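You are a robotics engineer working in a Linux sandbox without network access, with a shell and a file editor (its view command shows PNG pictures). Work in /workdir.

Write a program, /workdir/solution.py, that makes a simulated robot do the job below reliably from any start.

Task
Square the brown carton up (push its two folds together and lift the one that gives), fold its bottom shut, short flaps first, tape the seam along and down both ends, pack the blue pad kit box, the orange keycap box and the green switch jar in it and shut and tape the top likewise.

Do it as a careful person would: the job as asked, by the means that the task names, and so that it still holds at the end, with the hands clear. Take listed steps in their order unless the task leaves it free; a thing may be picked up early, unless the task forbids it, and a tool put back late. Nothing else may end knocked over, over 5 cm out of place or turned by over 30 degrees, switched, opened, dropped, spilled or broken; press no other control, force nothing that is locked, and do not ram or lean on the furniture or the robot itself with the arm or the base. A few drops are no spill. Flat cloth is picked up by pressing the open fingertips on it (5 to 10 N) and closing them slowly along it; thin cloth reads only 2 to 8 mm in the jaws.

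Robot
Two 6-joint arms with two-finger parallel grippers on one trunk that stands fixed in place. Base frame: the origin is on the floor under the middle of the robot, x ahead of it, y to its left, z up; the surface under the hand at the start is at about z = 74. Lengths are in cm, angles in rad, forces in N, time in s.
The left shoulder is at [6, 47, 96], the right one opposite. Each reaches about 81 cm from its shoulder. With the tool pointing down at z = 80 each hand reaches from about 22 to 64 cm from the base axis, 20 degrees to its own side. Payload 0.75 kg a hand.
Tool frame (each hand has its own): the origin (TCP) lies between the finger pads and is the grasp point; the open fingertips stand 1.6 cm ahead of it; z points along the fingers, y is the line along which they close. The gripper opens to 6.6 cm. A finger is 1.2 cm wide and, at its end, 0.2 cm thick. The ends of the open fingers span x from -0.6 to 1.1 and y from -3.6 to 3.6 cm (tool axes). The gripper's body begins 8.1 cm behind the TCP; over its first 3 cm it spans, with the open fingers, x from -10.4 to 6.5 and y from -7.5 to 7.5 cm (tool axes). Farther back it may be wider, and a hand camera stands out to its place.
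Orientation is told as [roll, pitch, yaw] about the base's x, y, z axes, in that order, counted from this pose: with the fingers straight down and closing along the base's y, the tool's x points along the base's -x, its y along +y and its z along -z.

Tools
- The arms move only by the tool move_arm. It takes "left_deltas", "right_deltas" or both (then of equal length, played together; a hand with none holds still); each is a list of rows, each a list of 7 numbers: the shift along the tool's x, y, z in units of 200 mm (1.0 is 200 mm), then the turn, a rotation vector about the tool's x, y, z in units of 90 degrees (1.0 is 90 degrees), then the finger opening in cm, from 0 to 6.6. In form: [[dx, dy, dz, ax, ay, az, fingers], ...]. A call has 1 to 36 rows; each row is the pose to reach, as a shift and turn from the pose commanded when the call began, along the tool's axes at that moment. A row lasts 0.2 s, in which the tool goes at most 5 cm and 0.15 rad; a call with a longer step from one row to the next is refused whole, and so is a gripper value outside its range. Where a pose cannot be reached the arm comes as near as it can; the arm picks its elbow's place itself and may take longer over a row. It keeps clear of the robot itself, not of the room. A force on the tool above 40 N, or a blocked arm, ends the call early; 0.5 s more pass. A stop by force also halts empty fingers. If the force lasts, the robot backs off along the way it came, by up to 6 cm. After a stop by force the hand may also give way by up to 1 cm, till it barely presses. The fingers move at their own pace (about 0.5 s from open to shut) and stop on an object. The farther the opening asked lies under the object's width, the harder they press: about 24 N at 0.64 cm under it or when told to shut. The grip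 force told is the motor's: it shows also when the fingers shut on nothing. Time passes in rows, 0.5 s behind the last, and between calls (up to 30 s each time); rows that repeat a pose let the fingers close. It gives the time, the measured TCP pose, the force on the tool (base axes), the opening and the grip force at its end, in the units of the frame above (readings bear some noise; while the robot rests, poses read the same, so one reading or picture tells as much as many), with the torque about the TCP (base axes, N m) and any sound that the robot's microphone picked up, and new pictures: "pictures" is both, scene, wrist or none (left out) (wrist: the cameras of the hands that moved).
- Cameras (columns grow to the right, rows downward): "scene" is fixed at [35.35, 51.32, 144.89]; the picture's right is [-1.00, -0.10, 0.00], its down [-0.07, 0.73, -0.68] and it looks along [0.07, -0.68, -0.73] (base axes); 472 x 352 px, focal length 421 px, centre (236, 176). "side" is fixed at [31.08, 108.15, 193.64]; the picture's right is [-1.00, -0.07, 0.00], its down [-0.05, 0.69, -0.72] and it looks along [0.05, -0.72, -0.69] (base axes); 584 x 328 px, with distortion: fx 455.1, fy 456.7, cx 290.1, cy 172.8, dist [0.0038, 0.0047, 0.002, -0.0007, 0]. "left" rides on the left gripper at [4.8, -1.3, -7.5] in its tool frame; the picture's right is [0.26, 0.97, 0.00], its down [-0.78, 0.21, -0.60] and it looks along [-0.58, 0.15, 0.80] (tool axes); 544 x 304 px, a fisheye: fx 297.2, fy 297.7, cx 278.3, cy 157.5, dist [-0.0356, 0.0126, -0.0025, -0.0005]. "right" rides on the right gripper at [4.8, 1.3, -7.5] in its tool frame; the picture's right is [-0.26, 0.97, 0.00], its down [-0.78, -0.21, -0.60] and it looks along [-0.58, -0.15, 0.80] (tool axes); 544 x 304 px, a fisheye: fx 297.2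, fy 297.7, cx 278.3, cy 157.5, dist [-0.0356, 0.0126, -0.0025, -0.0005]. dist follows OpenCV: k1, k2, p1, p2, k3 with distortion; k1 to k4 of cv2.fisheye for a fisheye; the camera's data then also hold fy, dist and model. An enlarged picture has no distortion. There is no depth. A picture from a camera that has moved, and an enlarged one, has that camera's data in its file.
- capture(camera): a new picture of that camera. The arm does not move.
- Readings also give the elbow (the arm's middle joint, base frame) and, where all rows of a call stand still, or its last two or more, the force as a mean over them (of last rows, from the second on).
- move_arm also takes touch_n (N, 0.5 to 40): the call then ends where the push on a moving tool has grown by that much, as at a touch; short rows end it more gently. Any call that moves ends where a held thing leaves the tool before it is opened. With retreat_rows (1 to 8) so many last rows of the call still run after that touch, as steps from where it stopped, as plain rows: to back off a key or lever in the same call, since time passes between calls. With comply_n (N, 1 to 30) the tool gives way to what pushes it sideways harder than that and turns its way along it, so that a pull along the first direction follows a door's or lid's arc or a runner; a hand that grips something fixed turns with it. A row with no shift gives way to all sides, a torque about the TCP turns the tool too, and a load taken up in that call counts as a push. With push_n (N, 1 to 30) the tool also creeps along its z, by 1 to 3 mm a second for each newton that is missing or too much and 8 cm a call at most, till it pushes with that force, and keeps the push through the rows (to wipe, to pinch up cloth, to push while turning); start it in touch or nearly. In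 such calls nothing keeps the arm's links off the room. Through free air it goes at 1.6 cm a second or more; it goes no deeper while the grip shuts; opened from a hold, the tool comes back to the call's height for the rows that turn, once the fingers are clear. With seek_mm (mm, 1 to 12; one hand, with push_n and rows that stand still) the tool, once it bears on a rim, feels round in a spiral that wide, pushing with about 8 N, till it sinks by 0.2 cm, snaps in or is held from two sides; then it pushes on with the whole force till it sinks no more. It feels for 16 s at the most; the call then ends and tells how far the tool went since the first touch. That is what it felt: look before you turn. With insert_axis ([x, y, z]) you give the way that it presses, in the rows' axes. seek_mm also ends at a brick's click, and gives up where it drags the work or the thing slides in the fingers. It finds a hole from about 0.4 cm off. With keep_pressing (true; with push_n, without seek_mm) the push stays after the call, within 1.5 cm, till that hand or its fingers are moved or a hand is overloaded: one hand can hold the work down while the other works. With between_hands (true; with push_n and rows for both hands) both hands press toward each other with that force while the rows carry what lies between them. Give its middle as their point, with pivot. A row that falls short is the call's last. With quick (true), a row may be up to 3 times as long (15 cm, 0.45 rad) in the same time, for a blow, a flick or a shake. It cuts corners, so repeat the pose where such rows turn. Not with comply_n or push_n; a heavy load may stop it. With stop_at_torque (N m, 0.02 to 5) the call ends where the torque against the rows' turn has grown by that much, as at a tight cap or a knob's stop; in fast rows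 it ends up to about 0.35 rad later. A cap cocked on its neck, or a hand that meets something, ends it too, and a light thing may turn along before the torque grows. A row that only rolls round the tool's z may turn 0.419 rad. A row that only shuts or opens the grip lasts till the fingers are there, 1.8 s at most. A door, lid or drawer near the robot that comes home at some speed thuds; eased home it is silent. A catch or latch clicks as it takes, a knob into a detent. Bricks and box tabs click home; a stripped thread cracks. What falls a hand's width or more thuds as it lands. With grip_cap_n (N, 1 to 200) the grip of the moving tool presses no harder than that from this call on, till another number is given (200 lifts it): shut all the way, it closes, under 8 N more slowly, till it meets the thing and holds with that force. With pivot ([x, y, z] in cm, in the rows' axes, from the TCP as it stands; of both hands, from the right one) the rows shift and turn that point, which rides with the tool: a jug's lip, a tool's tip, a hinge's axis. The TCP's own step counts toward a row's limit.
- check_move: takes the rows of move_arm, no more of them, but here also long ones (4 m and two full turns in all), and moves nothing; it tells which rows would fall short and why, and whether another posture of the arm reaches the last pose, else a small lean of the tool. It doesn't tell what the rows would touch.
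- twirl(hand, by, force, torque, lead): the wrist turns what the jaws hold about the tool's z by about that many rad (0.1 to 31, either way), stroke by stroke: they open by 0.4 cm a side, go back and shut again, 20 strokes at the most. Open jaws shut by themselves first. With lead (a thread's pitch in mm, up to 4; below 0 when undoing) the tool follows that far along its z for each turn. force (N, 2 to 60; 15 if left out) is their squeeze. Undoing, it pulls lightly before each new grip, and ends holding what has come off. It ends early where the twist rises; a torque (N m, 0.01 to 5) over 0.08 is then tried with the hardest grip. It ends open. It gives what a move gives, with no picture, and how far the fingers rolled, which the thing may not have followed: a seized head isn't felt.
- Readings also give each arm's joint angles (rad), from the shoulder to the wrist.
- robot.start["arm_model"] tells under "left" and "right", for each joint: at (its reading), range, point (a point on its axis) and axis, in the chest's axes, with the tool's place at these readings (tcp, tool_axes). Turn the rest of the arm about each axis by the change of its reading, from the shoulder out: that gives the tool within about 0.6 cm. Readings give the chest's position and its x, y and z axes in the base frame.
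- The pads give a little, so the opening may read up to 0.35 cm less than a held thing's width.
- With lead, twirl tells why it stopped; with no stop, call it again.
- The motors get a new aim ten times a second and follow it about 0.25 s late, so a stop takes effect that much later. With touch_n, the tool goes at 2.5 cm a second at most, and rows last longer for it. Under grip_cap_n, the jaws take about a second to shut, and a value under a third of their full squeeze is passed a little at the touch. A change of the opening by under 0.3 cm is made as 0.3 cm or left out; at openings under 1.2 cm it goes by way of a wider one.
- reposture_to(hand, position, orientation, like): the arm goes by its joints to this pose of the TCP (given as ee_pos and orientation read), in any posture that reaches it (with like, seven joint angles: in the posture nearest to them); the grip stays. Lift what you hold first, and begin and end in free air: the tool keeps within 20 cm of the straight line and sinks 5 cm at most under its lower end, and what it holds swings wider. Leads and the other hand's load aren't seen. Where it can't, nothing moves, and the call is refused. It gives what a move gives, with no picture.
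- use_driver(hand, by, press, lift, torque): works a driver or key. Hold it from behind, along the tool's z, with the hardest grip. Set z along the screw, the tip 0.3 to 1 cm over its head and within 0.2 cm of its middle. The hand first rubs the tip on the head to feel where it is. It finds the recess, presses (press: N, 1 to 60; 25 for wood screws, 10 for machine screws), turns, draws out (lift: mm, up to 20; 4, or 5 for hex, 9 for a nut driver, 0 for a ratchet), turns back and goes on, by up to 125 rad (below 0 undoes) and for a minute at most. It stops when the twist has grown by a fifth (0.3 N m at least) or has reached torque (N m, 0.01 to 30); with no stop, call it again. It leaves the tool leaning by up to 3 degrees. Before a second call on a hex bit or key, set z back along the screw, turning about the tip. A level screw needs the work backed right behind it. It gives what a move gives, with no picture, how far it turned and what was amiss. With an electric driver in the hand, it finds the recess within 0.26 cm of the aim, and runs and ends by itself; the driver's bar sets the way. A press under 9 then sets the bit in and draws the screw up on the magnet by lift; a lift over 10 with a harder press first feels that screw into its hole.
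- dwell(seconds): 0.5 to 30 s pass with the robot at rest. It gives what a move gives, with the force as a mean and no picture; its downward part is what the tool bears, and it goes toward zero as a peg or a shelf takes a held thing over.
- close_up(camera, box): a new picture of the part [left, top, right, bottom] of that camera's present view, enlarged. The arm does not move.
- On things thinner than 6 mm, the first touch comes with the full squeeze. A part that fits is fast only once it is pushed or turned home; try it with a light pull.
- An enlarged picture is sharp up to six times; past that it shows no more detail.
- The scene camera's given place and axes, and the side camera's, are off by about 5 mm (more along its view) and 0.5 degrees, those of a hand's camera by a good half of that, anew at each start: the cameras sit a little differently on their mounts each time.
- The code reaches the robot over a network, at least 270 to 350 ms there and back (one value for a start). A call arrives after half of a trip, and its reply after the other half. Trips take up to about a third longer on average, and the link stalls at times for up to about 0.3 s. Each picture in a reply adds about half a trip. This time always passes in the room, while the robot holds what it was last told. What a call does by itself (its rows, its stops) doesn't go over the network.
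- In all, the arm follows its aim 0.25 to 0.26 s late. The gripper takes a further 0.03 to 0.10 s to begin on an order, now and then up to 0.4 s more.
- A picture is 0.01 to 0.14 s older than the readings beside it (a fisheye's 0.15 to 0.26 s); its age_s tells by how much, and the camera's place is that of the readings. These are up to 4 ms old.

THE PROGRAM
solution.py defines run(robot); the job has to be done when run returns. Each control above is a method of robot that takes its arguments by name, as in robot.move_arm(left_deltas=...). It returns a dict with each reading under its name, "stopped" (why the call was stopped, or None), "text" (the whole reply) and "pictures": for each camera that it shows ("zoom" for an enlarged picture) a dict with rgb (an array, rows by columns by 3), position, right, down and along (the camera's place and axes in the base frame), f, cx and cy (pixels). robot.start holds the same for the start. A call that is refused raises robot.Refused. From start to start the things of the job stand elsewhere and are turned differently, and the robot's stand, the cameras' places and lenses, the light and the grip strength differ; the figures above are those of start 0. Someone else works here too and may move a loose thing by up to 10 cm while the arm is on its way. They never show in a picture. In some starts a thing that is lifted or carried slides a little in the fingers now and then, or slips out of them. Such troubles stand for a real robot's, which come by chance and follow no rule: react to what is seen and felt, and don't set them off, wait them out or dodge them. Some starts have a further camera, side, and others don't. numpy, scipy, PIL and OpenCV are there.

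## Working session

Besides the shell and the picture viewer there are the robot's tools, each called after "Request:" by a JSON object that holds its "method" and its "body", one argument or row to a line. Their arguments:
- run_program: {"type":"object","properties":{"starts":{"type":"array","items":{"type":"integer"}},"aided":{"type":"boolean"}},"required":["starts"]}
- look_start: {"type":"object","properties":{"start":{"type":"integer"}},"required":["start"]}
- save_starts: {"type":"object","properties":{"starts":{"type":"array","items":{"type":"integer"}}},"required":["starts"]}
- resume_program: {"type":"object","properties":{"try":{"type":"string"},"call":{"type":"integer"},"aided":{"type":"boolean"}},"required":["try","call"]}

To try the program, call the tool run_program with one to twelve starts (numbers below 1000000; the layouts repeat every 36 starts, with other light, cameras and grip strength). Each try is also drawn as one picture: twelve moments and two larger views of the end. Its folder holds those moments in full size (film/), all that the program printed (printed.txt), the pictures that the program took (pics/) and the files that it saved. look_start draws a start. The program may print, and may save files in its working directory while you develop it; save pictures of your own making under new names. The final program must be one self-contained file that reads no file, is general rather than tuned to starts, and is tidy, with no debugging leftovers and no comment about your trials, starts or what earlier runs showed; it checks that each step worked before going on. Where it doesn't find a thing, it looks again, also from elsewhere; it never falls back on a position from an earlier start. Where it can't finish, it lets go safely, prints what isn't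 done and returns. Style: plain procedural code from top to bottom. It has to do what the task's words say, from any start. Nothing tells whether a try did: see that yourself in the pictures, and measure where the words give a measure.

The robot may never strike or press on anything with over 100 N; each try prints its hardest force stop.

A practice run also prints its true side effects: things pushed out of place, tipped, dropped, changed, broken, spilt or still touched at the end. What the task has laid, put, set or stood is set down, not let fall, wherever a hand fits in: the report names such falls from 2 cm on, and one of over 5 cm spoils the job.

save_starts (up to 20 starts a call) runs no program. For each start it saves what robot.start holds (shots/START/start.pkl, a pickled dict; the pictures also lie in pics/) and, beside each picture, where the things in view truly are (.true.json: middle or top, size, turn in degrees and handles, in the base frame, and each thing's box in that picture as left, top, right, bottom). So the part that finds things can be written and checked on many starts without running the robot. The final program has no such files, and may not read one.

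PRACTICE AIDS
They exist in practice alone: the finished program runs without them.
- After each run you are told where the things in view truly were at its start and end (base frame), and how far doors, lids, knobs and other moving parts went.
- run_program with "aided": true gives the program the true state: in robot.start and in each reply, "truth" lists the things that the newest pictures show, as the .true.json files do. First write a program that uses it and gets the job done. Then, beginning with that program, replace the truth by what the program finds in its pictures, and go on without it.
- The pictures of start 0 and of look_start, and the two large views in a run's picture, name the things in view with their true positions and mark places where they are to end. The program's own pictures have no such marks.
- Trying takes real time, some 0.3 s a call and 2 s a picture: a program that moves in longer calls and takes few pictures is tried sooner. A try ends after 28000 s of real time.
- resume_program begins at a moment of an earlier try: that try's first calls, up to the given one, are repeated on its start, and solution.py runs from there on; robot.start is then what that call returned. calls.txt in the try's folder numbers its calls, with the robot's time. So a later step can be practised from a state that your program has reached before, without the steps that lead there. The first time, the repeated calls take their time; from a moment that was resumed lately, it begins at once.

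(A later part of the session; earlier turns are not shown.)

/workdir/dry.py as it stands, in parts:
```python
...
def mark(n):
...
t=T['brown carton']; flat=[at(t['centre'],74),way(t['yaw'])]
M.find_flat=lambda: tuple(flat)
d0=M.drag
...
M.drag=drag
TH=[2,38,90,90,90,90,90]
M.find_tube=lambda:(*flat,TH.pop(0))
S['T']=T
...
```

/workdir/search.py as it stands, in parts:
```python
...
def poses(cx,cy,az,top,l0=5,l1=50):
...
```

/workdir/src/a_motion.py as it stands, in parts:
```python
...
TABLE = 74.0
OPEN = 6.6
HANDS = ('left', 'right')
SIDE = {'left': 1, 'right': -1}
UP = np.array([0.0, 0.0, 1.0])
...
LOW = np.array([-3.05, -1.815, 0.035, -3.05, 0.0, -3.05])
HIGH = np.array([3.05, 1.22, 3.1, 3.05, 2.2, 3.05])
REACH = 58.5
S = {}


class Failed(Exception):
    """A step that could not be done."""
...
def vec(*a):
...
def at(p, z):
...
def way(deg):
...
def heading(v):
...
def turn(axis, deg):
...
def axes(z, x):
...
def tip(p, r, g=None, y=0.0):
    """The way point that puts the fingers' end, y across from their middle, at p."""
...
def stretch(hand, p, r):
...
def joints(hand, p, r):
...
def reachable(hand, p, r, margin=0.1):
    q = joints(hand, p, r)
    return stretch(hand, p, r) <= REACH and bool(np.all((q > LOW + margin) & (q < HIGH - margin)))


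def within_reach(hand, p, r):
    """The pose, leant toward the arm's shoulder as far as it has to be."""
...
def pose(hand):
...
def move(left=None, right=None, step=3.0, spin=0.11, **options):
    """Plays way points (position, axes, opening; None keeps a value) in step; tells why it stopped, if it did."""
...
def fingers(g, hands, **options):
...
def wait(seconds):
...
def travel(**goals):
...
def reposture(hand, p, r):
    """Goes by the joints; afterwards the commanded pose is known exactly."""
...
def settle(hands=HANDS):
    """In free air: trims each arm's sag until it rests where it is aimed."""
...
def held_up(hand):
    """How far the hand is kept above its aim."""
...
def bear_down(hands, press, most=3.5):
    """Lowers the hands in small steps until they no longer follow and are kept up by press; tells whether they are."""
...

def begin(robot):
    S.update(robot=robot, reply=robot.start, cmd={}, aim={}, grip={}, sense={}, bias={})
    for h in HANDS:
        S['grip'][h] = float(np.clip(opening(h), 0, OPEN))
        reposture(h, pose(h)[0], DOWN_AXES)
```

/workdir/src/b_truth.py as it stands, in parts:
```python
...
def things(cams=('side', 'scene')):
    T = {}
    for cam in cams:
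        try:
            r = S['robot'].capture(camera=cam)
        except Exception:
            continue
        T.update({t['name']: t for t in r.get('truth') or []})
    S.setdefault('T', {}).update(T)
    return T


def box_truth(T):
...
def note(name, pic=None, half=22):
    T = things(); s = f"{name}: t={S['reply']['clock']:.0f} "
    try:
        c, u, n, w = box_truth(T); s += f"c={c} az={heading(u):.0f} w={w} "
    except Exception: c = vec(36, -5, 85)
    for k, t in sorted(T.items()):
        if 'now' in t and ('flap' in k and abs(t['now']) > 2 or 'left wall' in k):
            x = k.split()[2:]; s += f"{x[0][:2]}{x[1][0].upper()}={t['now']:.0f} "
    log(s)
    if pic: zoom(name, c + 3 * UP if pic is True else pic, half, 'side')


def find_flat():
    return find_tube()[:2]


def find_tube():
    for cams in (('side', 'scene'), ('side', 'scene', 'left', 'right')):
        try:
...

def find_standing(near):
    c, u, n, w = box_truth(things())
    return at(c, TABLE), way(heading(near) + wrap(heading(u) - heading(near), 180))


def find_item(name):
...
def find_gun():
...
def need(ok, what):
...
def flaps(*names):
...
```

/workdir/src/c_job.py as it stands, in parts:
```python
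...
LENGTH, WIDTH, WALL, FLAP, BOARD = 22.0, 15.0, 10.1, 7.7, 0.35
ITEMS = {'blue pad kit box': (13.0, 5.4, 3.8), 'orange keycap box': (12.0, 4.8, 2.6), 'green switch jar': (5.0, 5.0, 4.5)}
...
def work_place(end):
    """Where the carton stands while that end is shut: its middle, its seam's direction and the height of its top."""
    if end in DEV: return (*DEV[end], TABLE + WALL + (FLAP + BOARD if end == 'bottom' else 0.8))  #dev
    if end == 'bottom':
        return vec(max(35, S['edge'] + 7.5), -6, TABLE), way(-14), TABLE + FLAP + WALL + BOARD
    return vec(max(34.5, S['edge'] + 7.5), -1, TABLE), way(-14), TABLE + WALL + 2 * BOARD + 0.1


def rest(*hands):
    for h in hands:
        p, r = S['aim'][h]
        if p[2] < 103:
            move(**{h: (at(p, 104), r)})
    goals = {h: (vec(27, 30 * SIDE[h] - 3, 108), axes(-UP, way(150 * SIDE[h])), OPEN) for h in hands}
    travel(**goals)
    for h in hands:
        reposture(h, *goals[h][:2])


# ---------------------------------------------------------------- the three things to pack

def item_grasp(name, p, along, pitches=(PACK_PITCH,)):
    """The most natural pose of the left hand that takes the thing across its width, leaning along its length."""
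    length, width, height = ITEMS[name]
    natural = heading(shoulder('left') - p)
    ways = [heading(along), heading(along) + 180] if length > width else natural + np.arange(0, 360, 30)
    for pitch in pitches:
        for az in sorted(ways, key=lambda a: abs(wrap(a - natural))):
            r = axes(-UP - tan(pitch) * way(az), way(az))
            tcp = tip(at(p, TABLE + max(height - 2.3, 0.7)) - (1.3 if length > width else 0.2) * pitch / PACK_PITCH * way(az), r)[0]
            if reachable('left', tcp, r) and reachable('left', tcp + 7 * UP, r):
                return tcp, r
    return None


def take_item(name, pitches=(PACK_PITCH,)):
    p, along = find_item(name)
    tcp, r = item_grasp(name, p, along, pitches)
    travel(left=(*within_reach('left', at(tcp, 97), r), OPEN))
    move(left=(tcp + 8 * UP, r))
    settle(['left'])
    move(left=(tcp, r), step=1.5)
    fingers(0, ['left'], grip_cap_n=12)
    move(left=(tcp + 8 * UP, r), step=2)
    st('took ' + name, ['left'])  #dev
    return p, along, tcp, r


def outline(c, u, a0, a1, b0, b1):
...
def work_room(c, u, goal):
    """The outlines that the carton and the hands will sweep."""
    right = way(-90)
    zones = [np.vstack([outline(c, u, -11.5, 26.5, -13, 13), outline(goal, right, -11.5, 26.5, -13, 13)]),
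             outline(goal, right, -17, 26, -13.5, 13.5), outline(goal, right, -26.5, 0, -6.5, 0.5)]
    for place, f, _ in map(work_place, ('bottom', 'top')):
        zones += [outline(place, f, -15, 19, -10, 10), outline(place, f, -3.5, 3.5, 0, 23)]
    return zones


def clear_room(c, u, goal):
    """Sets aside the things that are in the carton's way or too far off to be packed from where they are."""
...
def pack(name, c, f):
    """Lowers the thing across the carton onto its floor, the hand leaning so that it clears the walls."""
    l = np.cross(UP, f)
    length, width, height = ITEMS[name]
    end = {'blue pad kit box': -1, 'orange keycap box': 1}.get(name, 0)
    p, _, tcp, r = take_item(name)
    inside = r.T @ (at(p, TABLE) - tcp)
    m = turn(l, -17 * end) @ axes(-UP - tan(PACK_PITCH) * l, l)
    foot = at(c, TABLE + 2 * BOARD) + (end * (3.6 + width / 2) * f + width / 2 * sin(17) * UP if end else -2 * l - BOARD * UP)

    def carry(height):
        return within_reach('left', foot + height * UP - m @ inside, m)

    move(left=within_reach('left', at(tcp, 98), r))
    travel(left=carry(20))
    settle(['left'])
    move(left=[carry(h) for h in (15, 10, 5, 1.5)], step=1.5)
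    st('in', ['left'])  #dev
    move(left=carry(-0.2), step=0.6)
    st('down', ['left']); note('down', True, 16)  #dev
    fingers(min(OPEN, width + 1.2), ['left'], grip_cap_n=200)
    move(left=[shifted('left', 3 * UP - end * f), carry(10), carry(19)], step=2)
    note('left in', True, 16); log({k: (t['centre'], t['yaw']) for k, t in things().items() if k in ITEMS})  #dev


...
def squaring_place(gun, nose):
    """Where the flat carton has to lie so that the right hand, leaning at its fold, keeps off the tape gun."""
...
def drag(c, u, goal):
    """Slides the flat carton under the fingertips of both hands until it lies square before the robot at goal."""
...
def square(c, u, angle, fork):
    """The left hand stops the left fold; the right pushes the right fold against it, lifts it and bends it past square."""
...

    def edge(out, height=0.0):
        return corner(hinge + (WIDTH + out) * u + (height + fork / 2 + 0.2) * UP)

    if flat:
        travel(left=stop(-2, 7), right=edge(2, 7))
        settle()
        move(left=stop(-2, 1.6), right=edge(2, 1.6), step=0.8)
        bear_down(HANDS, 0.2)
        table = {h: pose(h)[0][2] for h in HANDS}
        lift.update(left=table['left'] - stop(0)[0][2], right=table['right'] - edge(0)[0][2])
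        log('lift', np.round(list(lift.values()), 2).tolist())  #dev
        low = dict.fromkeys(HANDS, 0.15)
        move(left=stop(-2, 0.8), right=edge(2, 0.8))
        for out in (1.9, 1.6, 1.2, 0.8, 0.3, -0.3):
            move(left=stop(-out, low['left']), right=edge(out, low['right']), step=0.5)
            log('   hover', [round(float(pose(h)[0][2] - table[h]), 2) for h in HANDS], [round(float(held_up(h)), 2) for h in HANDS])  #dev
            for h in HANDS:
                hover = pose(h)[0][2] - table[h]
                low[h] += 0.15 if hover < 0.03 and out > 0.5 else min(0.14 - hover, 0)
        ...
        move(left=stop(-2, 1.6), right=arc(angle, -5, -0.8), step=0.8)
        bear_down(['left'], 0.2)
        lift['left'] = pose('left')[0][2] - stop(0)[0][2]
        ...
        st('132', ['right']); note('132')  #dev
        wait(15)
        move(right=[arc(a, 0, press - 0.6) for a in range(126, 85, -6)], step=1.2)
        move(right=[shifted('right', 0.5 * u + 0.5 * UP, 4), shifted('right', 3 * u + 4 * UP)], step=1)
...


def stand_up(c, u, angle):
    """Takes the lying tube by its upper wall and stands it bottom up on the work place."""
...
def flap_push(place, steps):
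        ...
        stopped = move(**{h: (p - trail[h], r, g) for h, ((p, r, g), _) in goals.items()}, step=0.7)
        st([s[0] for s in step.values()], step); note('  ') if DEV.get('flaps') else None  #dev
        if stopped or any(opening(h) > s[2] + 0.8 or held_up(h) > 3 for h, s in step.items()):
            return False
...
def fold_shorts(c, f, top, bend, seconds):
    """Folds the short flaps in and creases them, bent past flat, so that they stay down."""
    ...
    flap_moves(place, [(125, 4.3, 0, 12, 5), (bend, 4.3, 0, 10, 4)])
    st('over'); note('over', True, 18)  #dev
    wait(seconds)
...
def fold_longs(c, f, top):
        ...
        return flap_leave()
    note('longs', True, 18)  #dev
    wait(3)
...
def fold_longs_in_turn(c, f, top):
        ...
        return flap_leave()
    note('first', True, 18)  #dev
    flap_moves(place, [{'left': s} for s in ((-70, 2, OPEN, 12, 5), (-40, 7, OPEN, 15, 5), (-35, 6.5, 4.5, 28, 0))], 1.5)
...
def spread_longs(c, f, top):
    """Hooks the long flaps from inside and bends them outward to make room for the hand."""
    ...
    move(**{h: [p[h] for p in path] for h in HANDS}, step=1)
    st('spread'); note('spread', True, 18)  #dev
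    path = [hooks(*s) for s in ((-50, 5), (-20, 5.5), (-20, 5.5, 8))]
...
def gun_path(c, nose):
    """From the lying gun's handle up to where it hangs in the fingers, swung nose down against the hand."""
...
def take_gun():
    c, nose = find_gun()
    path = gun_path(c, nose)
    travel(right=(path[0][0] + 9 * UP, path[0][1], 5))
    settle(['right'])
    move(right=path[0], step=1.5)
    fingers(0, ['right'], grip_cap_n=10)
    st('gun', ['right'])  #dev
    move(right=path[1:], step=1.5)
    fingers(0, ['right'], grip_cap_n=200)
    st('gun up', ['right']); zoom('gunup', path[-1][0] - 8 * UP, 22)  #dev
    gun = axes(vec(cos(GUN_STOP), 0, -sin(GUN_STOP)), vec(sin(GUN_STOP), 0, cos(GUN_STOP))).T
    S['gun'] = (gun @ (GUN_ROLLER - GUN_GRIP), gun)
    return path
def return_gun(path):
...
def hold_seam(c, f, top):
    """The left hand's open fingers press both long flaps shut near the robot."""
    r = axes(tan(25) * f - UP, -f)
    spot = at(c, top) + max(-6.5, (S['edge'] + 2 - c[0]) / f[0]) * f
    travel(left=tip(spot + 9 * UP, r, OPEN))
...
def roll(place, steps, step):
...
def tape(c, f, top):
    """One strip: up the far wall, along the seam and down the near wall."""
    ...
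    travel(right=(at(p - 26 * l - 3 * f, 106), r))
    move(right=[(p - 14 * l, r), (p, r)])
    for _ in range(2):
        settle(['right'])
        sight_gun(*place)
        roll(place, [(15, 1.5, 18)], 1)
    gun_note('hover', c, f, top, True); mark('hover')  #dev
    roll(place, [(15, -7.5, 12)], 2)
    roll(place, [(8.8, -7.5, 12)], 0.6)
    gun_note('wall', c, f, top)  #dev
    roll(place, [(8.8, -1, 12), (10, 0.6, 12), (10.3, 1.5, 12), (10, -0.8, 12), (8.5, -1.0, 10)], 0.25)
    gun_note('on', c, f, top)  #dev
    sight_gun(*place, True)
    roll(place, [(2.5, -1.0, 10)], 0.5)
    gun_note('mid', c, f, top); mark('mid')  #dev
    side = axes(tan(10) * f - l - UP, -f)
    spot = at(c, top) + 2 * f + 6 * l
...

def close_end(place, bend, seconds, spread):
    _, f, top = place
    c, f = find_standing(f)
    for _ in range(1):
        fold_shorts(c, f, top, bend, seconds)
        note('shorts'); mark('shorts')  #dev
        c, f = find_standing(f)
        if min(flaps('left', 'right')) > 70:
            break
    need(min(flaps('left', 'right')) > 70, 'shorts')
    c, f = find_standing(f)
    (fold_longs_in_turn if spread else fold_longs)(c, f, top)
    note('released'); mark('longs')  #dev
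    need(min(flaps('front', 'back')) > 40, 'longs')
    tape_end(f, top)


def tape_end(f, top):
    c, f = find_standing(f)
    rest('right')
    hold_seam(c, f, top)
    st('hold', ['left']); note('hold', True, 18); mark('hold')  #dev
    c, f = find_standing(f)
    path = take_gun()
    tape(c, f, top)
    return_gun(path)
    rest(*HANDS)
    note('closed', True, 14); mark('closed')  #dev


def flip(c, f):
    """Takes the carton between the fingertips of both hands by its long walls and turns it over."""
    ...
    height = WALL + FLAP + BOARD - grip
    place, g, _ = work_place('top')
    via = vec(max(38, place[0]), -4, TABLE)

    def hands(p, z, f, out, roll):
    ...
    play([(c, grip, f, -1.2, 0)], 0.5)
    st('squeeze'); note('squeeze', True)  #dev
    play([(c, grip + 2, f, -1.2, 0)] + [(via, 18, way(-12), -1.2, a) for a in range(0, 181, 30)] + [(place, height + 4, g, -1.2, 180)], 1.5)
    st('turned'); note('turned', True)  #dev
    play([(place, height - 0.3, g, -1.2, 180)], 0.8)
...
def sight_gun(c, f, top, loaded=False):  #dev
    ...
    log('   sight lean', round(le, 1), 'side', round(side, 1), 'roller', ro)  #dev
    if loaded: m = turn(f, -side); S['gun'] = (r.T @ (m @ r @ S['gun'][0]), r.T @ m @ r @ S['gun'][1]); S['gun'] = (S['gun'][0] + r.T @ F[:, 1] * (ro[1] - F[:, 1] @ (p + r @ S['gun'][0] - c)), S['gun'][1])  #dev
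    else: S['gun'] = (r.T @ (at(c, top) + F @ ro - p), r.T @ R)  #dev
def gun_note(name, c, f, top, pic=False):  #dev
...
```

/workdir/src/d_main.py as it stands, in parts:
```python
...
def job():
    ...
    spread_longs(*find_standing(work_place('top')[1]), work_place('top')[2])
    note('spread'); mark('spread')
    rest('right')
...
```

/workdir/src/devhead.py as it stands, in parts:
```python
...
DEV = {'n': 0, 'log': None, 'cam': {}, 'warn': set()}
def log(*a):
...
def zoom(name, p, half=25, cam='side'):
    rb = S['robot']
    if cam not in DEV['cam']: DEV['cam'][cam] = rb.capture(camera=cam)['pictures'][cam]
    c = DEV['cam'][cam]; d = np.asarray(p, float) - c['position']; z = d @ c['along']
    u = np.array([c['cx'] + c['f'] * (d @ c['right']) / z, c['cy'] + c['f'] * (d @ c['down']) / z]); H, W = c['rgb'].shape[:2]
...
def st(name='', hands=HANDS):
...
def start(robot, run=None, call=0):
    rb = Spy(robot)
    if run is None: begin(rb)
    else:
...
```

View /workdir/v/m.png

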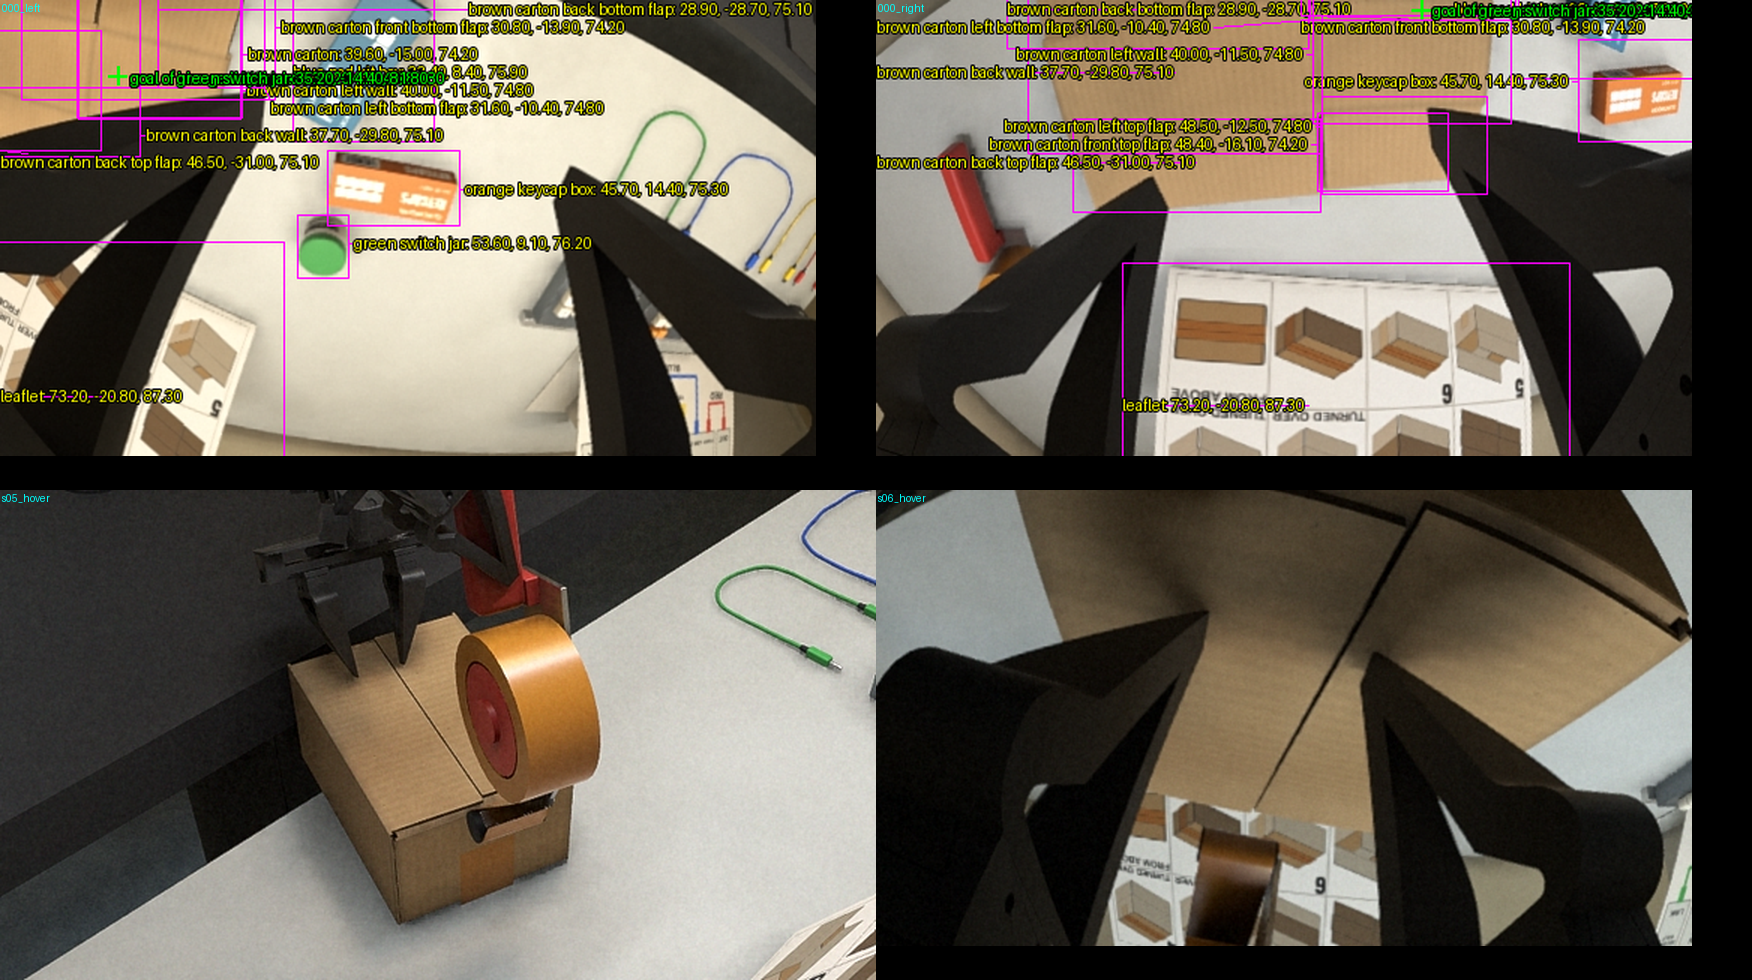

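```bash
cd /workdir; cp -r src /tmp/src_bak2; python3 - <<'E'
import re
a=open('src/a_motion.py').read()
a=a.replace('''REACH = 58.5
''','''REACH = 58.5
HAND_HULL = np.array([(x, y, z) for x in (-6, -11.3) for y in (-2.2, 2.2) for z in (-9.5, -13.8)]
                     + [(x, y, z) for x in (-2, 2) for y in (-7.5, 7.5) for z in (-8.1, -11.3)]
                     + [(6.3, y, z) for y in (-2, 2) for z in (-7.3, -9.4)] + [(0, 0, 1.6)])
''')
a=a.replace('''    q = joints(hand, p, r)
    return stretch(hand, p, r) <= REACH and bool(np.all((q > LOW + margin) & (q < HIGH - margin)))
''','''    q, hull = joints(hand, p, r), p + HAND_HULL @ r.T
    off_platform = np.all((hull[:, 0] > 20.5) | (hull[:, 2] > 84))
    return bool(stretch(hand, p, r) <= REACH and off_platform and np.all((q > LOW + margin) & (q < HIGH - margin)))
''')
a=a.replace('''def begin(robot):
    S.update(robot=robot, reply=robot.start, cmd={}, aim={}, grip={}, sense={}, bias={})
    for h in HANDS:
''','''def go_clear(**goals):
    """Lifts the hands above everything on the table and takes them, open, to these poses."""
    low = {h: within_reach(h, at(S['aim'][h][0], 104), S['aim'][h][1]) for h in goals if S['aim'][h][0][2] < 103}
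    if low:
        move(**low)
    travel(**{h: (*goal, OPEN) for h, goal in goals.items()})
    for h in goals:
        reposture(h, *goals[h])


def rest(*hands):
    go_clear(**{h: (vec(27, 30 * SIDE[h] - 3, 108), axes(-UP, way(150 * SIDE[h]))) for h in hands})


def look_pose(hand, eye, target):
    """The pose that has the hand's camera at eye, with the target between its open fingers."""
    place, lens = S['mount'][hand]
    r = axes(target - eye, -UP) @ axes(lens[:, 2] - 0.14 * lens[:, 1], vec(1, 0, 0)).T
    return eye - r @ place, r


def begin(robot):
    S.update(robot=robot, reply=robot.start, cmd={}, aim={}, grip={}, sense={}, bias={}, mount={})
    for h in HANDS:
        (p, r), picture = pose(h), robot.start['pictures'][h]
        S['mount'][h] = (r.T @ (picture['position'] - p), r.T @ np.column_stack([picture[k] for k in ('right', 'down', 'along')]))
    for h in HANDS:
''')
open('src/a_motion.py','w').write(a)

c=open('src/c_job.py').read()
i=c.index('def rest(*hands)'); j=c.index('# ---------------------------------------------------------------- the three')
c=c[:i]+'''def look_at(c, height):
    """Both hands' cameras look down at a place from either side."""
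    eye = vec(np.clip(c[0] - 20, 14, 26), c[1], TABLE + 42)
    go_clear(**{h: look_pose(h, eye + vec(0, 19 * SIDE[h], 0), at(c, TABLE + height)) for h in HANDS})
    return snap('left', 'right', 'scene')


'''+c[j:]
c=c.replace("""    if end in DEV: return (*DEV[end], TABLE + WALL + (FLAP + BOARD if end == 'bottom' else 0.8))  #dev
    if end == 'bottom':
        return vec(max(35, S['edge'] + 7.5), -6, TABLE), way(-14), TABLE + FLAP + WALL + BOARD
    return vec(max(34.5, S['edge'] + 7.5), -1, TABLE), way(-14), TABLE + WALL + 2 * BOARD + 0.1
""","""    x = max(35, min(S['edge'] + 7.5, 36), S['edge'] + 5.5)
    f = way(-14 - 1.7 * (x - 35))
    if end == 'bottom':
        return vec(x, -6 + 0.5 * (x - 35), TABLE), f, TABLE + FLAP + WALL + BOARD
    return vec(x, -2.5, TABLE), f, TABLE + WALL + 2 * BOARD + 0.1
""")
c=c.replace("tcp = tip(at(p, TABLE + max(height - 2.3, 0.7)) - (1.3 if length > width else 0.2)","tcp = tip(at(p, TABLE + max(height - (2.3 if length > width else 1.8), 0.7)) - (1.3 if length > width else 0.2)")
c=c.replace("""    p, along = find_item(name)
    tcp, r = item_grasp(name, p, along, pitches)
    travel(left=(*within_reach('left', at(tcp, 97), r), OPEN))
    move(left=(tcp + 8 * UP, r))
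    settle(['left'])
    move(left=(tcp, r), step=1.5)
""","""    p, along = find_item(name)
    tcp, r = item_grasp(name, p, along, pitches)
    travel(left=(*within_reach('left', at(tcp, 97), r), OPEN))
    for height in (20, 8, 3.4):
        if height < 20:
            move(left=(tcp + height * UP, r))
            settle(['left'])
        dump(f'item_{name.split()[0]}_{height}', snap('left'))  #dev
        p, along = find_item(name)
        tcp, r = item_grasp(name, p, along, pitches)
    move(left=(tcp, r), step=1.5)
""")
c=c.replace("""        zones += [outline(place, f, -15, 19, -10, 10), outline(place, f, -3.5, 3.5, 0, 23)]
    return zones""","""        zones += [outline(place, f, -15, 19, -10, 10), outline(place, f, -3.5, 3.5, 0, 23)]
    return zones + [outline(place, f, -17, 17, 0, 17.5)]""")
c=c.replace("(end * (3.6 + width / 2) * f","(end * (4 + width / 2) * f")
c=c.replace("""    note('left in', True, 16); log""","""    dump('packed_' + name.split()[0], snap('left'))  #dev
    note('left in'); log""").replace("note('down', True, 16)","note('down')")
c=c.replace("bear_down(HANDS, 0.2)","bear_down(HANDS, 0.42)").replace("bear_down(['left'], 0.2)","bear_down(['left'], 0.42)")
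c=c.replace("""    c, nose = find_gun()
    path = gun_path(c, nose)
    travel(right=(path[0][0] + 9 * UP, path[0][1], 5))
    settle(['right'])
    move(right=path[0], step=1.5)
""","""    c, nose = find_gun()
    go_clear(right=look_pose('right', vec(c[0] - 16, c[1] + 3, TABLE + 36), c))
    dump('gun_high', snap('right'))  #dev
    path = gun_path(*find_gun())
    travel(right=(path[0][0] + 14 * UP, path[0][1], OPEN))
    for height in (10, 4):
        move(right=(path[0][0] + height * UP, path[0][1]))
        settle(['right'])
        dump(f'gun_{height}', snap('right'))  #dev
        path = gun_path(*find_gun())
    move(right=(*path[0], 5), step=1.5)
""").replace("; zoom('gunup', path[-1][0] - 8 * UP, 22)","; dump('gun_up', snap('right'))")
c=c.replace("max(-6.5, (S['edge'] + 2 - c[0]) / f[0])","max(-6.5, (S['edge'] + 1.5 - c[0]) / f[0])")
c=c.replace("""    move(right=[(p - 14 * l, r), (p, r)])
    for _ in range(2):
        settle(['right'])
        sight_gun(*place)
        roll(place, [(15, 1.5, 18)], 1)
    gun_note('hover', c, f, top, True); mark('hover')  #dev
""","""    move(right=[(p - 14 * l, r), (p, r)])
    settle(['right'])
    go_clear(left=look_pose('left', at(c, top + 14) + 2 * f + 32 * l, at(c, top + 3) + 10 * f))
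    dump('held_side', snap('left', 'scene'))  #dev
    hold_seam(c, f, top)
    st('hold', ['left']); note('hold'); mark('hold')  #dev
    for _ in range(2):
        settle(['right'])
        dump('held_hover', snap('left'))  #dev
        sight_gun(*place)
        roll(place, [(15, 1.5, 18)], 1)
    gun_note('hover', c, f, top); mark('hover')  #dev
""")
c=c.replace("""    gun_note('wall', c, f, top)  #dev""","""    gun_note('wall', c, f, top); dump('held_wall', snap('left'))  #dev""")
c=c.replace("""    sight_gun(*place, True)
    roll(place, [(2.5, -1.0, 10)], 0.5)
    gun_note('mid', c, f, top); mark('mid')  #dev
""","""    dump('held_on', snap('left'))  #dev
    sight_gun(*place, True)
    roll(place, [(2.5, -1.0, 10)], 0.5)
    gun_note('mid', c, f, top); dump('held_mid', snap('left')); mark('mid')  #dev
""")
i=c.index('def close_end('); j=c.index('def flip(')
c=c[:i]+'''def close_end(place, bend, seconds, spread):
    c, f, top = place
    c, f = find_standing(c, f, top, 'open')
    fold_shorts(c, f, top, bend, seconds)
    c, f = find_standing(c, f, top, 'shorts')
    note('shorts'); mark('shorts')  #dev
    need(min(flaps('left', 'right')) > 70, 'shorts')
    (fold_longs_in_turn if spread else fold_longs)(c, f, top)
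    c, f = find_standing(c, f, top, 'longs')
    note('released'); mark('longs')  #dev
    need(min(flaps('front', 'back')) > 40, 'longs')
    return tape_end(c, f, top)


def tape_end(c, f, top):
    rest('left')
    path = take_gun()
    tape(c, f, top)
    return_gun(path)
    l = np.cross(UP, f)
    go_clear(right=look_pose('right', at(c, top + 15) + 22 * f - 19 * l, at(c, top - 2) + 11 * f))
    dump('far_wall', snap('right'))  #dev
    c, f = find_standing(c, f, top, 'taped')
    note('closed', True, 14); mark('closed')  #dev
    need(min(flaps('front', 'back')) > 80, 'tape')
    return c, f


'''+c[j:]
c=c.replace("""    place, g, _ = work_place('top')
    via""","""    place, g, _ = work_place('top')
    place, g = place + vec(1, -0.5, 0), turn(UP, 3) @ g
    via""")
i=c.index("    if loaded: m = turn"); j=c.index("    else: S['gun'] = (r.T @ (at")
c=c[:i]+"    if loaded: r = S['aim']['right'][1]; S['gun'] = (S['gun'][0] + r.T @ F[:, 1] * ro[1], r.T @ turn(f, -side) @ r @ S['gun'][1])  #dev\n"+c[j:]
c=c.replace("note('over', True, 18)","note('over')").replace("note('longs', True, 18)","note('longs')").replace("note('first', True, 18)","note('first')").replace("note('spread', True, 18)","note('spread')").replace("note('squeeze', True)","note('squeeze')").replace("note('turned', True)","note('turned')")
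c=c.replace("        st([s[0] for s in step.values()], step); note('  ') if DEV.get('flaps') else None  #dev\n","        st([s[0] for s in step.values()], step) if stopped or step is steps[-1] or DEV.get('flaps') else None  #dev\n")
c=c.replace("            log('   hover', [round(float(pose(h)[0][2] - table[h]), 2) for h in HANDS], [round(float(held_up(h)), 2) for h in HANDS])  #dev\n","")
c=c.replace("        wait(15)\n","        wait(4)\n")
open('src/c_job.py','w').write(c)

b=open('src/b_truth.py').read()
b=b.replace("""def find_standing(near):
    c, u, n, w = box_truth(things())
""","""def snap(*cams):
    return {cam: S['robot'].capture(camera=cam)['pictures'][cam] for cam in cams}


def dump(name, pics):
    T = things(('side', 'scene') + tuple(k for k in pics if k != 'scene'))
    os.makedirs('data', exist_ok=True); DEV['d'] = DEV.get('d', 0) + 1
    pickle.dump(dict(name=name, pics=pics, truth=T, pose={h: pose(h) for h in HANDS}, aim=dict(S['aim']), gun=S.get('gun'), edge=S.get('edge'), call=S['robot'].n,
                     opening={h: opening(h) for h in HANDS}, mount=S['mount']), open(f"data/{DEV['d']:02d}_{name}.pkl", 'wb'))


def find_standing(c, near, top, name):
    dump(name + ('_bottom' if top > 88 else '_top'), look_at(c, top - TABLE - 5))
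    c, u, n, w = box_truth(things(('side', 'scene', 'left', 'right')))
""")
b=b.replace("""def find_flat():
    return find_tube()[:2]


def find_tube():
""","""def find_flat(c):
    return find_tube(c)[:2]


def find_tube(c):
    dump('tube', look_at(c + vec(0, -5, 0), 3))
""")
b=b.replace("    if pic: zoom(","    if pic and S.get('side', 1): zoom(")
open('src/b_truth.py','w').write(b)

h=open('src/devhead.py').read()
h=h.replace("""    rb = S['robot']
    if cam not in DEV['cam']""","""    rb = S['robot']
    if not S.get('side', 1): cam = 'scene'
    if cam not in DEV['cam']""").replace("    if run is None: begin(rb)","    if run is None: begin(rb); S['side'] = 'side' in rb.start['pictures']")
open('src/devhead.py','w').write(h)
b=open('src/b_truth.py').read().replace("if pic and S.get('side', 1): zoom(","if pic: zoom(").replace("""    for cam in cams:
        try:""","""    for cam in cams:
        if cam == 'side' and not S.get('side', 1): continue
        try:""")
open('src/b_truth.py','w').write(b)

d=open('src/d_main.py').read()
i=d.index("    rest(*HANDS)\n    c, u = find_flat()")
d=d[:i]+'''    c, u = find_flat(vec(41, -9, TABLE))
    go_clear(left=look_pose('left', vec(21, 27, 120), vec(42, 10, TABLE)), right=look_pose('right', vec(24, -40, 118), vec(46, -46, TABLE)))
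    dump('survey1', snap('left', 'right', 'scene'))
    go_clear(left=look_pose('left', vec(24, 36, 120), vec(44, 28, TABLE)), right=look_pose('right', vec(22, -18, 118), vec(33, -18, TABLE)))
    dump('survey2', snap('left', 'right', 'scene'))
    gun, nose = find_gun()
    log('flat', c, heading(u), 'gun', gun, heading(nose), {n: (find_item(n)[0], round(heading(find_item(n)[1]))) for n in ITEMS})
    goal = squaring_place(gun, nose)
    rest('right')
    clear_room(c, u, goal)
    c, u = find_flat(c)
    mark('cleared')
    for _ in range(3):
        if np.linalg.norm(c - goal) < 1.5 and abs(heading(u) + 90) < 4:
            break
        drag(c, u, goal)
        c, u = find_flat(goal)
        log('dragged', c, round(heading(u)), goal)
    mark('dragged')
    angle = 2
    for k, fork in enumerate((1.0, 0.8, 1.25, 1.0)):
        square(c, u, angle, fork)
        c, u, angle = find_tube(c + vec(0, 5, 0))
        note('squared'); mark('squared')
        if angle > 80:
            break
    rest('left')
    need(80 < angle < 105, 'square')
    stand_up(c, u, angle)
    note('standing'); mark('standing')
    need(box_truth(things())[3][2] < -0.99, 'stand')
    flip(*close_end(work_place('bottom'), 165, 3, 0))
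    note('flipped'); mark('flipped')
    need(box_truth(things())[3][2] > 0.99, 'flip')
    c, f, top = work_place('top')
    c, f = find_standing(c, f, top, 'flipped')
    spread_longs(c, f, top)
    note('spread'); mark('spread')
    for name in ITEMS:
        c, f = find_standing(c, f, top, 'spread')
        pack(name, c, f)
    note('packed', True, 14); mark('packed')
    close_end((c, f, top), 160, 3, 1)
    log('DONE')
'''
open('src/d_main.py','w').write(d)
y=open('dry.py').read()
y=y.replace("M.find_flat=lambda: tuple(flat)","M.snap=lambda *a:{}\nM.dump=lambda *a:None\nM.find_flat=lambda c:(M.look_at(c+vec(0,-5,0),3),tuple(flat))[1]")
y=y.replace("TH=[2,38,90,90,90,90,90]\nM.find_tube=lambda:(*flat,TH.pop(0))","TH=[38,90,90,90,90,90]\nM.find_tube=lambda c:(M.look_at(c+vec(0,-5,0),3),(*flat,TH.pop(0)))[1]")
y=re.sub(r"M.find_standing=.*","M.find_standing=lambda c,f,top,n:(M.look_at(c,top-79),work_place('bottom' if top>88 else 'top')[:2])[1]",y)
open('dry.py','w').write(y)
E
python3 build.py; python3 dry.py 19 | grep -v "^aside" | cut -c1-190
```

```text
flat [48.2 -4.4 74. ] -87.0 gun [ 50.2 -41.4  74. ] -10.0 {'blue pad kit box': (array([47.6, 16.2, 74. ]), 89), 'orange keycap box': (array([57.3, 15.6, 74. ]), 97), 'green switch jar': (arr
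-- cleared | l d58.5 q3 1.29 q4 0.40..1.80 q5 2.03 | r d53.0 q3 0.27 q4 1.49..1.71 q5 0.92
dragged [42. -2. 74.] -90 [42. -2. 74.]
-- dragged | l d54.6 q3 0.10 q4 0.49..1.54 q5 1.66 | r d48.6 q3 0.14 q4 0.75..1.54 q5 1.71
lift [1.6, 1.6]
press 0.45 True
-- squared | l d51.3 q3 1.39 q4 0.54..1.51 q5 0.62 | r d47.6 q3 0.91 q4 0.63..1.50 q5 0.58
press -0.6 True
-- squared | l d48.8 q3 1.39 q4 0.55..1.51 q5 0.62 | r d47.8 q3 0.90 q4 0.70..1.50 q5 0.47
  LIMIT 95 right ['body'] [32.1 -2.  89.5] [1.43, 0.73, 1.64, -1.56, 1.36, 0.79] 45.6
-- standing | l d48.0 q3 0.09 q4 1.53..1.62 q5 0.24 | r d54.3 q3 1.76 q4 1.01..1.63 q5 1.22
-- shorts | l d51.9 q3 0.29 q4 0.98..1.60 q5 1.00 | r d58.3 q3 0.43 q4 1.29..1.61 q5 1.13
-- longs | l d58.5 q3 0.48 q4 1.36..1.56 q5 0.44 | r d46.3 q3 0.28 q4 0.88..1.35 q5 1.04
-- hold | l d56.8 q3 0.78 q4 1.05..1.62 q5 1.38 | r d59.2 q3 0.25 q4 0.71..1.55 q5 2.88
-- hover | r d58.8 q3 0.02 q4 1.35..1.38 q5 0.58
-- mid | r d58.5 q3 0.11 q4 1.04..1.41 q5 0.64
-- taped | l d54.1 q3 0.88 q4 0.84..1.15 q5 0.94 | r d57.8 q3 1.16 q4 1.21..1.56 q5 0.62
None
-- closed | l d54.0 q3 0.78 q4 1.18..1.36 q5 0.32 | r d58.1 q3 0.46 q4 0.71..1.77 q5 2.88
-- flipped | l d50.6 q3 1.81 q4 1.35..1.51 q5 2.65 | r d42.0 q3 2.52 q4 1.22..1.55 q5 2.57
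-- spread | l d54.5 q3 1.63 q4 0.96..1.50 q5 2.80 | r d47.5 q3 2.24 q4 0.76..1.45 q5 2.77
{}
{}
{}
-- packed | l d58.5 q3 0.43 q4 0.32..1.62 q5 1.09 | r d47.9 q3 0.10 q4 1.26..1.45 q5 1.27
-- shorts | l d58.1 q3 0.35 q4 0.75..1.46 q5 1.11 | r d59.2 q3 0.44 q4 1.10..1.58 q5 0.66
-- longs | l d54.2 q3 0.17 q4 1.02..1.46 q5 0.51 | r d44.5 q3 0.30 q4 0.53..1.45 q5 1.19
-- hold | l d53.4 q3 0.79 q4 0.84..1.62 q5 1.58 | r d56.3 q3 0.21 q4 0.71..1.55 q5 2.88
-- hover | r d55.9 q3 0.04 q4 1.08..1.11 q5 0.55
-- mid | r d55.6 q3 0.10 q4 0.84..1.14 q5 0.63
-- taped | l d50.5 q3 1.03 q4 0.64..1.01 q5 1.03 | r d54.3 q3 1.19 q4 0.99..1.49 q5 0.74
None
-- closed | l d53.2 q3 0.85 q4 1.06..1.46 q5 0.30 | r d58.1 q3 0.46 q4 0.71..1.72 q5 2.88
DONE
```

Request:
{"method": "run_program", "body": {
  "starts": [100,101,102,103,104,105,106,107,108,109,110,127],
  "aided": true
}}

```text
start 100: the program ran to its end; ended at 391 s after 378 calls; force stops 0; side effects: none; picture: runs/060_start100/film.png
truly, at the start (base frame, cm): brown carton middle [46.4, -6.2, 74.2], turned -106.0 degrees; blue pad kit box middle [32.9, 18.1, 75.9], turned 38.0 degrees; brown carton inside top [42.1, -5.0, 81.8], turned -106.0 degrees; orange keycap box middle [46.5, 24.4, 75.3], turned -93.0 degrees; green switch jar middle [55.3, 18.2, 76.2], turned -100.0 degrees; brown carton back bottom flap middle [33.8, -18.3, 75.1], turned to 0.0 degrees (shut 90.0, open 0.0); brown carton front bottom flap middle [37.8, -3.8, 74.2], turned to 0.0 degrees (shut 90.0, open 0.0); brown carton right bottom flap middle [33.2, -21.7, 74.4], turned to -0.0 degrees (shut 90.0, open 0.0); brown carton left bottom flap middle [39.2, -0.6, 74.8], turned to 0.0 degrees (shut 90.0, open 0.0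); brown carton back wall middle [42.3, -20.7, 75.1], turned to 178.0 degrees (shut 90.0, open 0.0); brown carton right wall middle [41.4, -24.1, 74.4], turned to 2.0 degrees (shut 90.0, open 0.0); brown carton left wall middle [47.3, -2.9, 74.8], turned to 2.0 degrees (shut 90.0, open 0.0); brown carton back top flap middle [50.9, -23.1, 75.1], turned to 0.0 degrees (shut 90.0, open 0.0); green plug middle [43.4, 48.5, 74.5], turned -90.0 degrees; brown carton right top flap middle [49.5, -26.4, 74.4], turned to -0.0 degrees (shut 90.0, open 0.0); brown carton front top flap middle [54.9, -8.7, 74.2], turned to 0.0 degrees (shut 90.0, open 0.0)
truly, at the end (base frame, cm): brown carton middle [35.7, 6.3, 86.6], turned 164.0 degrees; blue pad kit box middle [32.6, 26.3, 75.9], turned 2.0 degrees; brown carton inside top [33.7, -1.1, 91.1], turned 164.0 degrees; orange keycap box middle [48.3, 27.3, 75.3], turned 4.0 degrees; green switch jar middle [55.3, 18.2, 76.2], turned -100.0 degrees; brown carton right bottom flap middle [26.5, 0.9, 91.6], turned to 85.8 degrees (shut 90.0, open 0.0); brown carton front bottom flap middle [35.0, 3.8, 94.5], turned to 43.2 degrees (shut 90.0, open 0.0); brown carton back bottom flap middle [31.9, -6.6, 95.0], turned to 31.1 degrees (shut 90.0, open 0.0); brown carton right wall middle [22.8, 1.9, 86.6], turned to 89.2 degrees (shut 90.0, open 0.0); brown carton back wall middle [31.4, -8.5, 86.6], turned to 90.8 degrees (shut 90.0, open 0.0); brown carton left bottom flap middle [40.7, -3.1, 91.5], turned to 87.0 degrees (shut 90.0, open 0.0); brown carton right top flap middle [22.8, 1.9, 78.1], turned to -0.0 degrees (shut 90.0, open 0.0); brown carton back top flap middle [31.4, -8.6, 77.8], turned to -1.3 degrees (shut 90.0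, open 0.0); brown carton left wall middle [44.3, -4.2, 86.6], turned to 89.2 degrees (shut 90.0, open 0.0); brown carton left top flap middle [44.3, -4.2, 78.1], turned to -0.1 degrees (shut 90.0, open 0.0)
truly, parts that move: brown carton back bottom flap turns from 90 (shut) to 0 (open) degrees: 0 at the start, -2.7 to 56.7 on the way, 31.1 at the end; brown carton front bottom flap turns from 90 (shut) to 0 (open) degrees: 0 at the start, -3 to 76.7 on the way, 43.2 at the end; brown carton right bottom flap turns from 90 (shut) to 0 (open) degrees: -0 at the start, -1.3 to 145.5 on the way, 85.8 at the end; brown carton left bottom flap turns from 90 (shut) to 0 (open) degrees: 0 at the start, 0 to 144.5 on the way, 87 at the end; brown carton back wall turns from 90 (shut) to 0 (open) degrees: 178 at the start, 46 to 178 on the way, 90.8 at the end; brown carton right wall turns from 90 (shut) to 0 (open) degrees: 2 at the start, 2 to 134 on the way, 89.2 at the end; brown carton left wall turns from 90 (shut) to 0 (open) degrees: 2 at the start, 2 to 134 on the way, 89.2 at the end; brown carton back top flap turns from 90 (shut) to 0 (open) degrees: 0 at the start, -8.8 to 0.7 on the way, -1.3 at the end

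start 101: the program ran to its end; ended at 353 s after 347 calls; force stops 0; side effects: none; picture: runs/060_start101/film.png
truly, at the start (base frame, cm): brown carton middle [43.1, 2.8, 74.2], turned -86.0 degrees; blue pad kit box middle [25.8, 18.0, 75.9], turned -99.0 degrees; brown carton inside top [38.6, 2.4, 81.8], turned -86.0 degrees; orange keycap box middle [39.2, 25.6, 75.3], turned -46.0 degrees; green switch jar middle [51.8, 18.7, 76.2], turned -100.0 degrees; brown carton back bottom flap middle [35.3, -12.8, 75.1], turned to 0.0 degrees (shut 90.0, open 0.0); brown carton right bottom flap middle [36.0, -16.3, 74.4], turned to -0.0 degrees (shut 90.0, open 0.0); brown carton back wall middle [44.2, -12.2, 75.1], turned to 178.0 degrees (shut 90.0, open 0.0); brown carton front bottom flap middle [34.2, 2.1, 74.2], turned to 0.0 degrees (shut 90.0, open 0.0); brown carton right wall middle [44.5, -15.7, 74.4], turned to 2.0 degrees (shut 90.0, open 0.0); brown carton left bottom flap middle [34.4, 5.6, 74.8], turned to 0.0 degrees (shut 90.0, open 0.0); brown carton left wall middle [42.8, 6.3, 74.8], turned to 2.0 degrees (shut 90.0, open 0.0); brown carton back top flap middle [53.1, -11.5, 75.1], turned to 0.0 degrees (shut 90.0, open 0.0); brown carton right top flap middle [52.9, -15.1, 74.4], turned to -0.0 degrees (shut 90.0, open 0.0); brown carton front top flap middle [52.0, 3.4, 74.2], turned to 0.0 degrees (shut 90.0, open 0.0); brown carton left top flap middle [51.3, 6.9, 74.8], turned to 0.0 degrees (shut 90.0, open 0.0)
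truly, at the end (base frame, cm): brown carton middle [38.7, 2.3, 86.6], turned 173.0 degrees; blue pad kit box middle [54.9, 27.2, 75.9], turned -1.0 degrees; brown carton inside top [37.8, -5.3, 91.1], turned 173.0 degrees; orange keycap box middle [29.1, 25.0, 75.3], turned -89.0 degrees; green switch jar middle [51.8, 18.7, 76.2], turned -100.0 degrees; brown carton back bottom flap middle [37.3, -13.1, 95.5], turned to -1.4 degrees (shut 90.0, open 0.0); brown carton front bottom flap middle [38.7, 2.4, 95.5], turned to -1.0 degrees (shut 90.0, open 0.0); brown carton right bottom flap middle [30.7, -4.3, 91.5], turned to 88.0 degrees (shut 90.0, open 0.0); brown carton right wall middle [26.9, -4.0, 86.6], turned to 91.9 degrees (shut 90.0, open 0.0); brown carton back wall middle [37.3, -13.0, 86.6], turned to 88.1 degrees (shut 90.0, open 0.0); brown carton left bottom flap middle [45.6, -6.4, 92.7], turned to 68.7 degrees (shut 90.0, open 0.0); brown carton right top flap middle [26.9, -4.0, 78.2], turned to -0.0 degrees (shut 90.0, open 0.0); brown carton back top flap middle [37.4, -13.0, 77.8], turned to 0.4 degrees (shut 90.0, open 0.0); brown carton front top flap middle [38.7, 2.3, 77.8], turned to 0.9 degrees (shut 90.0, open 0.0); brown carton left wall middle [49.1, -6.7, 86.6], turned to 91.9 degrees (shut 90.0, open 0.0)
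truly, parts that move: brown carton back bottom flap turns from 90 (shut) to 0 (open) degrees: 0 at the start, -4.1 to 0.5 on the way, -1.4 at the end; brown carton right bottom flap turns from 90 (shut) to 0 (open) degrees: -0 at the start, -0 to 149.2 on the way, 88 at the end; brown carton back wall turns from 90 (shut) to 0 (open) degrees: 178 at the start, 45 to 178 on the way, 88.1 at the end; brown carton front bottom flap turns from 90 (shut) to 0 (open) degrees: 0 at the start, -4.4 to 0.8 on the way, -1 at the end; brown carton right wall turns from 90 (shut) to 0 (open) degrees: 2 at the start, 2 to 135 on the way, 91.9 at the end; brown carton left bottom flap turns from 90 (shut) to 0 (open) degrees: 0 at the start, 0 to 118.7 on the way, 68.7 at the end; brown carton left wall turns from 90 (shut) to 0 (open) degrees: 2 at the start, 2 to 135 on the way, 91.9 at the end; brown carton back top flap turns from 90 (shut) to 0 (open) degrees: 0 at the start, -7.2 to 1.3 on the way, 0.4 at the end

start 102: the program crashed; ended at 205 s after 230 calls; force stops 0; side effects: none; picture: runs/060_start102/film.png
truly, at the start (base frame, cm): brown carton middle [47.3, -14.0, 74.2], turned -90.0 degrees; blue pad kit box middle [35.4, 10.1, 75.9], turned 87.0 degrees; brown carton inside top [42.8, -14.0, 81.8], turned -90.0 degrees; orange keycap box middle [49.8, 11.0, 75.3], turned -90.0 degrees; green switch jar middle [60.3, 9.0, 76.2], turned -90.0 degrees; brown carton front bottom flap middle [38.4, -14.0, 74.2], turned to 0.0 degrees (shut 90.0, open 0.0); brown carton left bottom flap middle [38.8, -10.5, 74.8], turned to 0.0 degrees (shut 90.0, open 0.0); brown carton back bottom flap middle [38.4, -29.0, 75.1], turned to 0.0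 degrees (shut 90.0, open 0.0); brown carton left wall middle [47.3, -10.5, 74.8], turned to 2.0 degrees (shut 90.0, open 0.0); brown carton right bottom flap middle [38.8, -32.5, 74.4], turned to -0.0 degrees (shut 90.0, open 0.0); brown carton back wall middle [47.3, -29.0, 75.1], turned to 178.0 degrees (shut 90.0, open 0.0); brown carton right wall middle [47.3, -32.5, 74.4], turned to 2.0 degrees (shut 90.0, open 0.0); brown carton left top flap middle [55.8, -10.5, 74.8], turned to 0.0 degrees (shut 90.0, open 0.0); brown carton front top flap middle [56.2, -14.0, 74.2], turned to 0.0 degrees (shut 90.0, open 0.0); brown carton back top flap middle [56.2, -29.0, 75.1], turned to 0.0 degrees (shut 90.0, open 0.0); green plug middle [48.4, 38.5, 74.5], turned -90.0 degrees
truly, at the end (base frame, cm): brown carton middle [47.3, -14.0, 74.2], turned -90.0 degrees; blue pad kit box middle [36.1, 24.4, 75.9], turned -180.0 degrees; brown carton inside top [42.8, -14.0, 81.8], turned -90.0 degrees; orange keycap box middle [50.2, 21.0, 75.3], turned -89.0 degrees; green switch jar middle [59.0, 27.5, 76.3], turned -89.0 degrees; brown carton back bottom flap middle [38.4, -29.0, 75.1], turned to 0.0 degrees (shut 90.0, open 0.0); brown carton right bottom flap middle [38.8, -32.5, 74.4], turned to -0.0 degrees (shut 90.0, open 0.0); brown carton left bottom flap middle [38.8, -10.5, 74.8], turned to 0.0 degrees (shut 90.0, open 0.0); brown carton back wall middle [47.3, -29.0, 75.1], turned to 178.0 degrees (shut 90.0, open 0.0); brown carton right wall middle [47.3, -32.5, 74.4], turned to 2.0 degrees (shut 90.0, open 0.0); brown carton front bottom flap middle [38.4, -14.0, 74.2], turned to 0.0 degrees (shut 90.0, open 0.0); brown carton left wall middle [47.3,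 -10.5, 74.8], turned to 2.0 degrees (shut 90.0, open 0.0); red tape gun middle [49.3, -52.0, 76.9], turned -10.0 degrees; brown carton back top flap middle [56.2, -29.0, 75.1], turned to 0.0 degrees (shut 90.0, open 0.0); brown carton left top flap middle [55.8, -10.5, 74.8], turned to 0.0 degrees (shut 90.0, open 0.0)
truly, parts that move: brown carton front bottom flap turns from 90 (shut) to 0 (open) degrees: 0 at the start, 0 to 0 on the way, 0 at the end; brown carton left bottom flap turns from 90 (shut) to 0 (open) degrees: 0 at the start, 0 to 0 on the way, 0 at the end; brown carton back bottom flap turns from 90 (shut) to 0 (open) degrees: 0 at the start, 0 to 0 on the way, 0 at the end; brown carton left wall turns from 90 (shut) to 0 (open) degrees: 2 at the start, 2 to 2 on the way, 2 at the end; brown carton right bottom flap turns from 90 (shut) to 0 (open) degrees: -0 at the start, -0 to -0 on the way, -0 at the end; brown carton back wall turns from 90 (shut) to 0 (open) degrees: 178 at the start, 178 to 178 on the way, 178 at the end; brown carton right wall turns from 90 (shut) to 0 (open) degrees: 2 at the start, 2 to 2 on the way, 2 at the end; brown carton left top flap turns from 90 (shut) to 0 (open) degrees: 0 at the start, 0 to 0 on the way, 0 at the end
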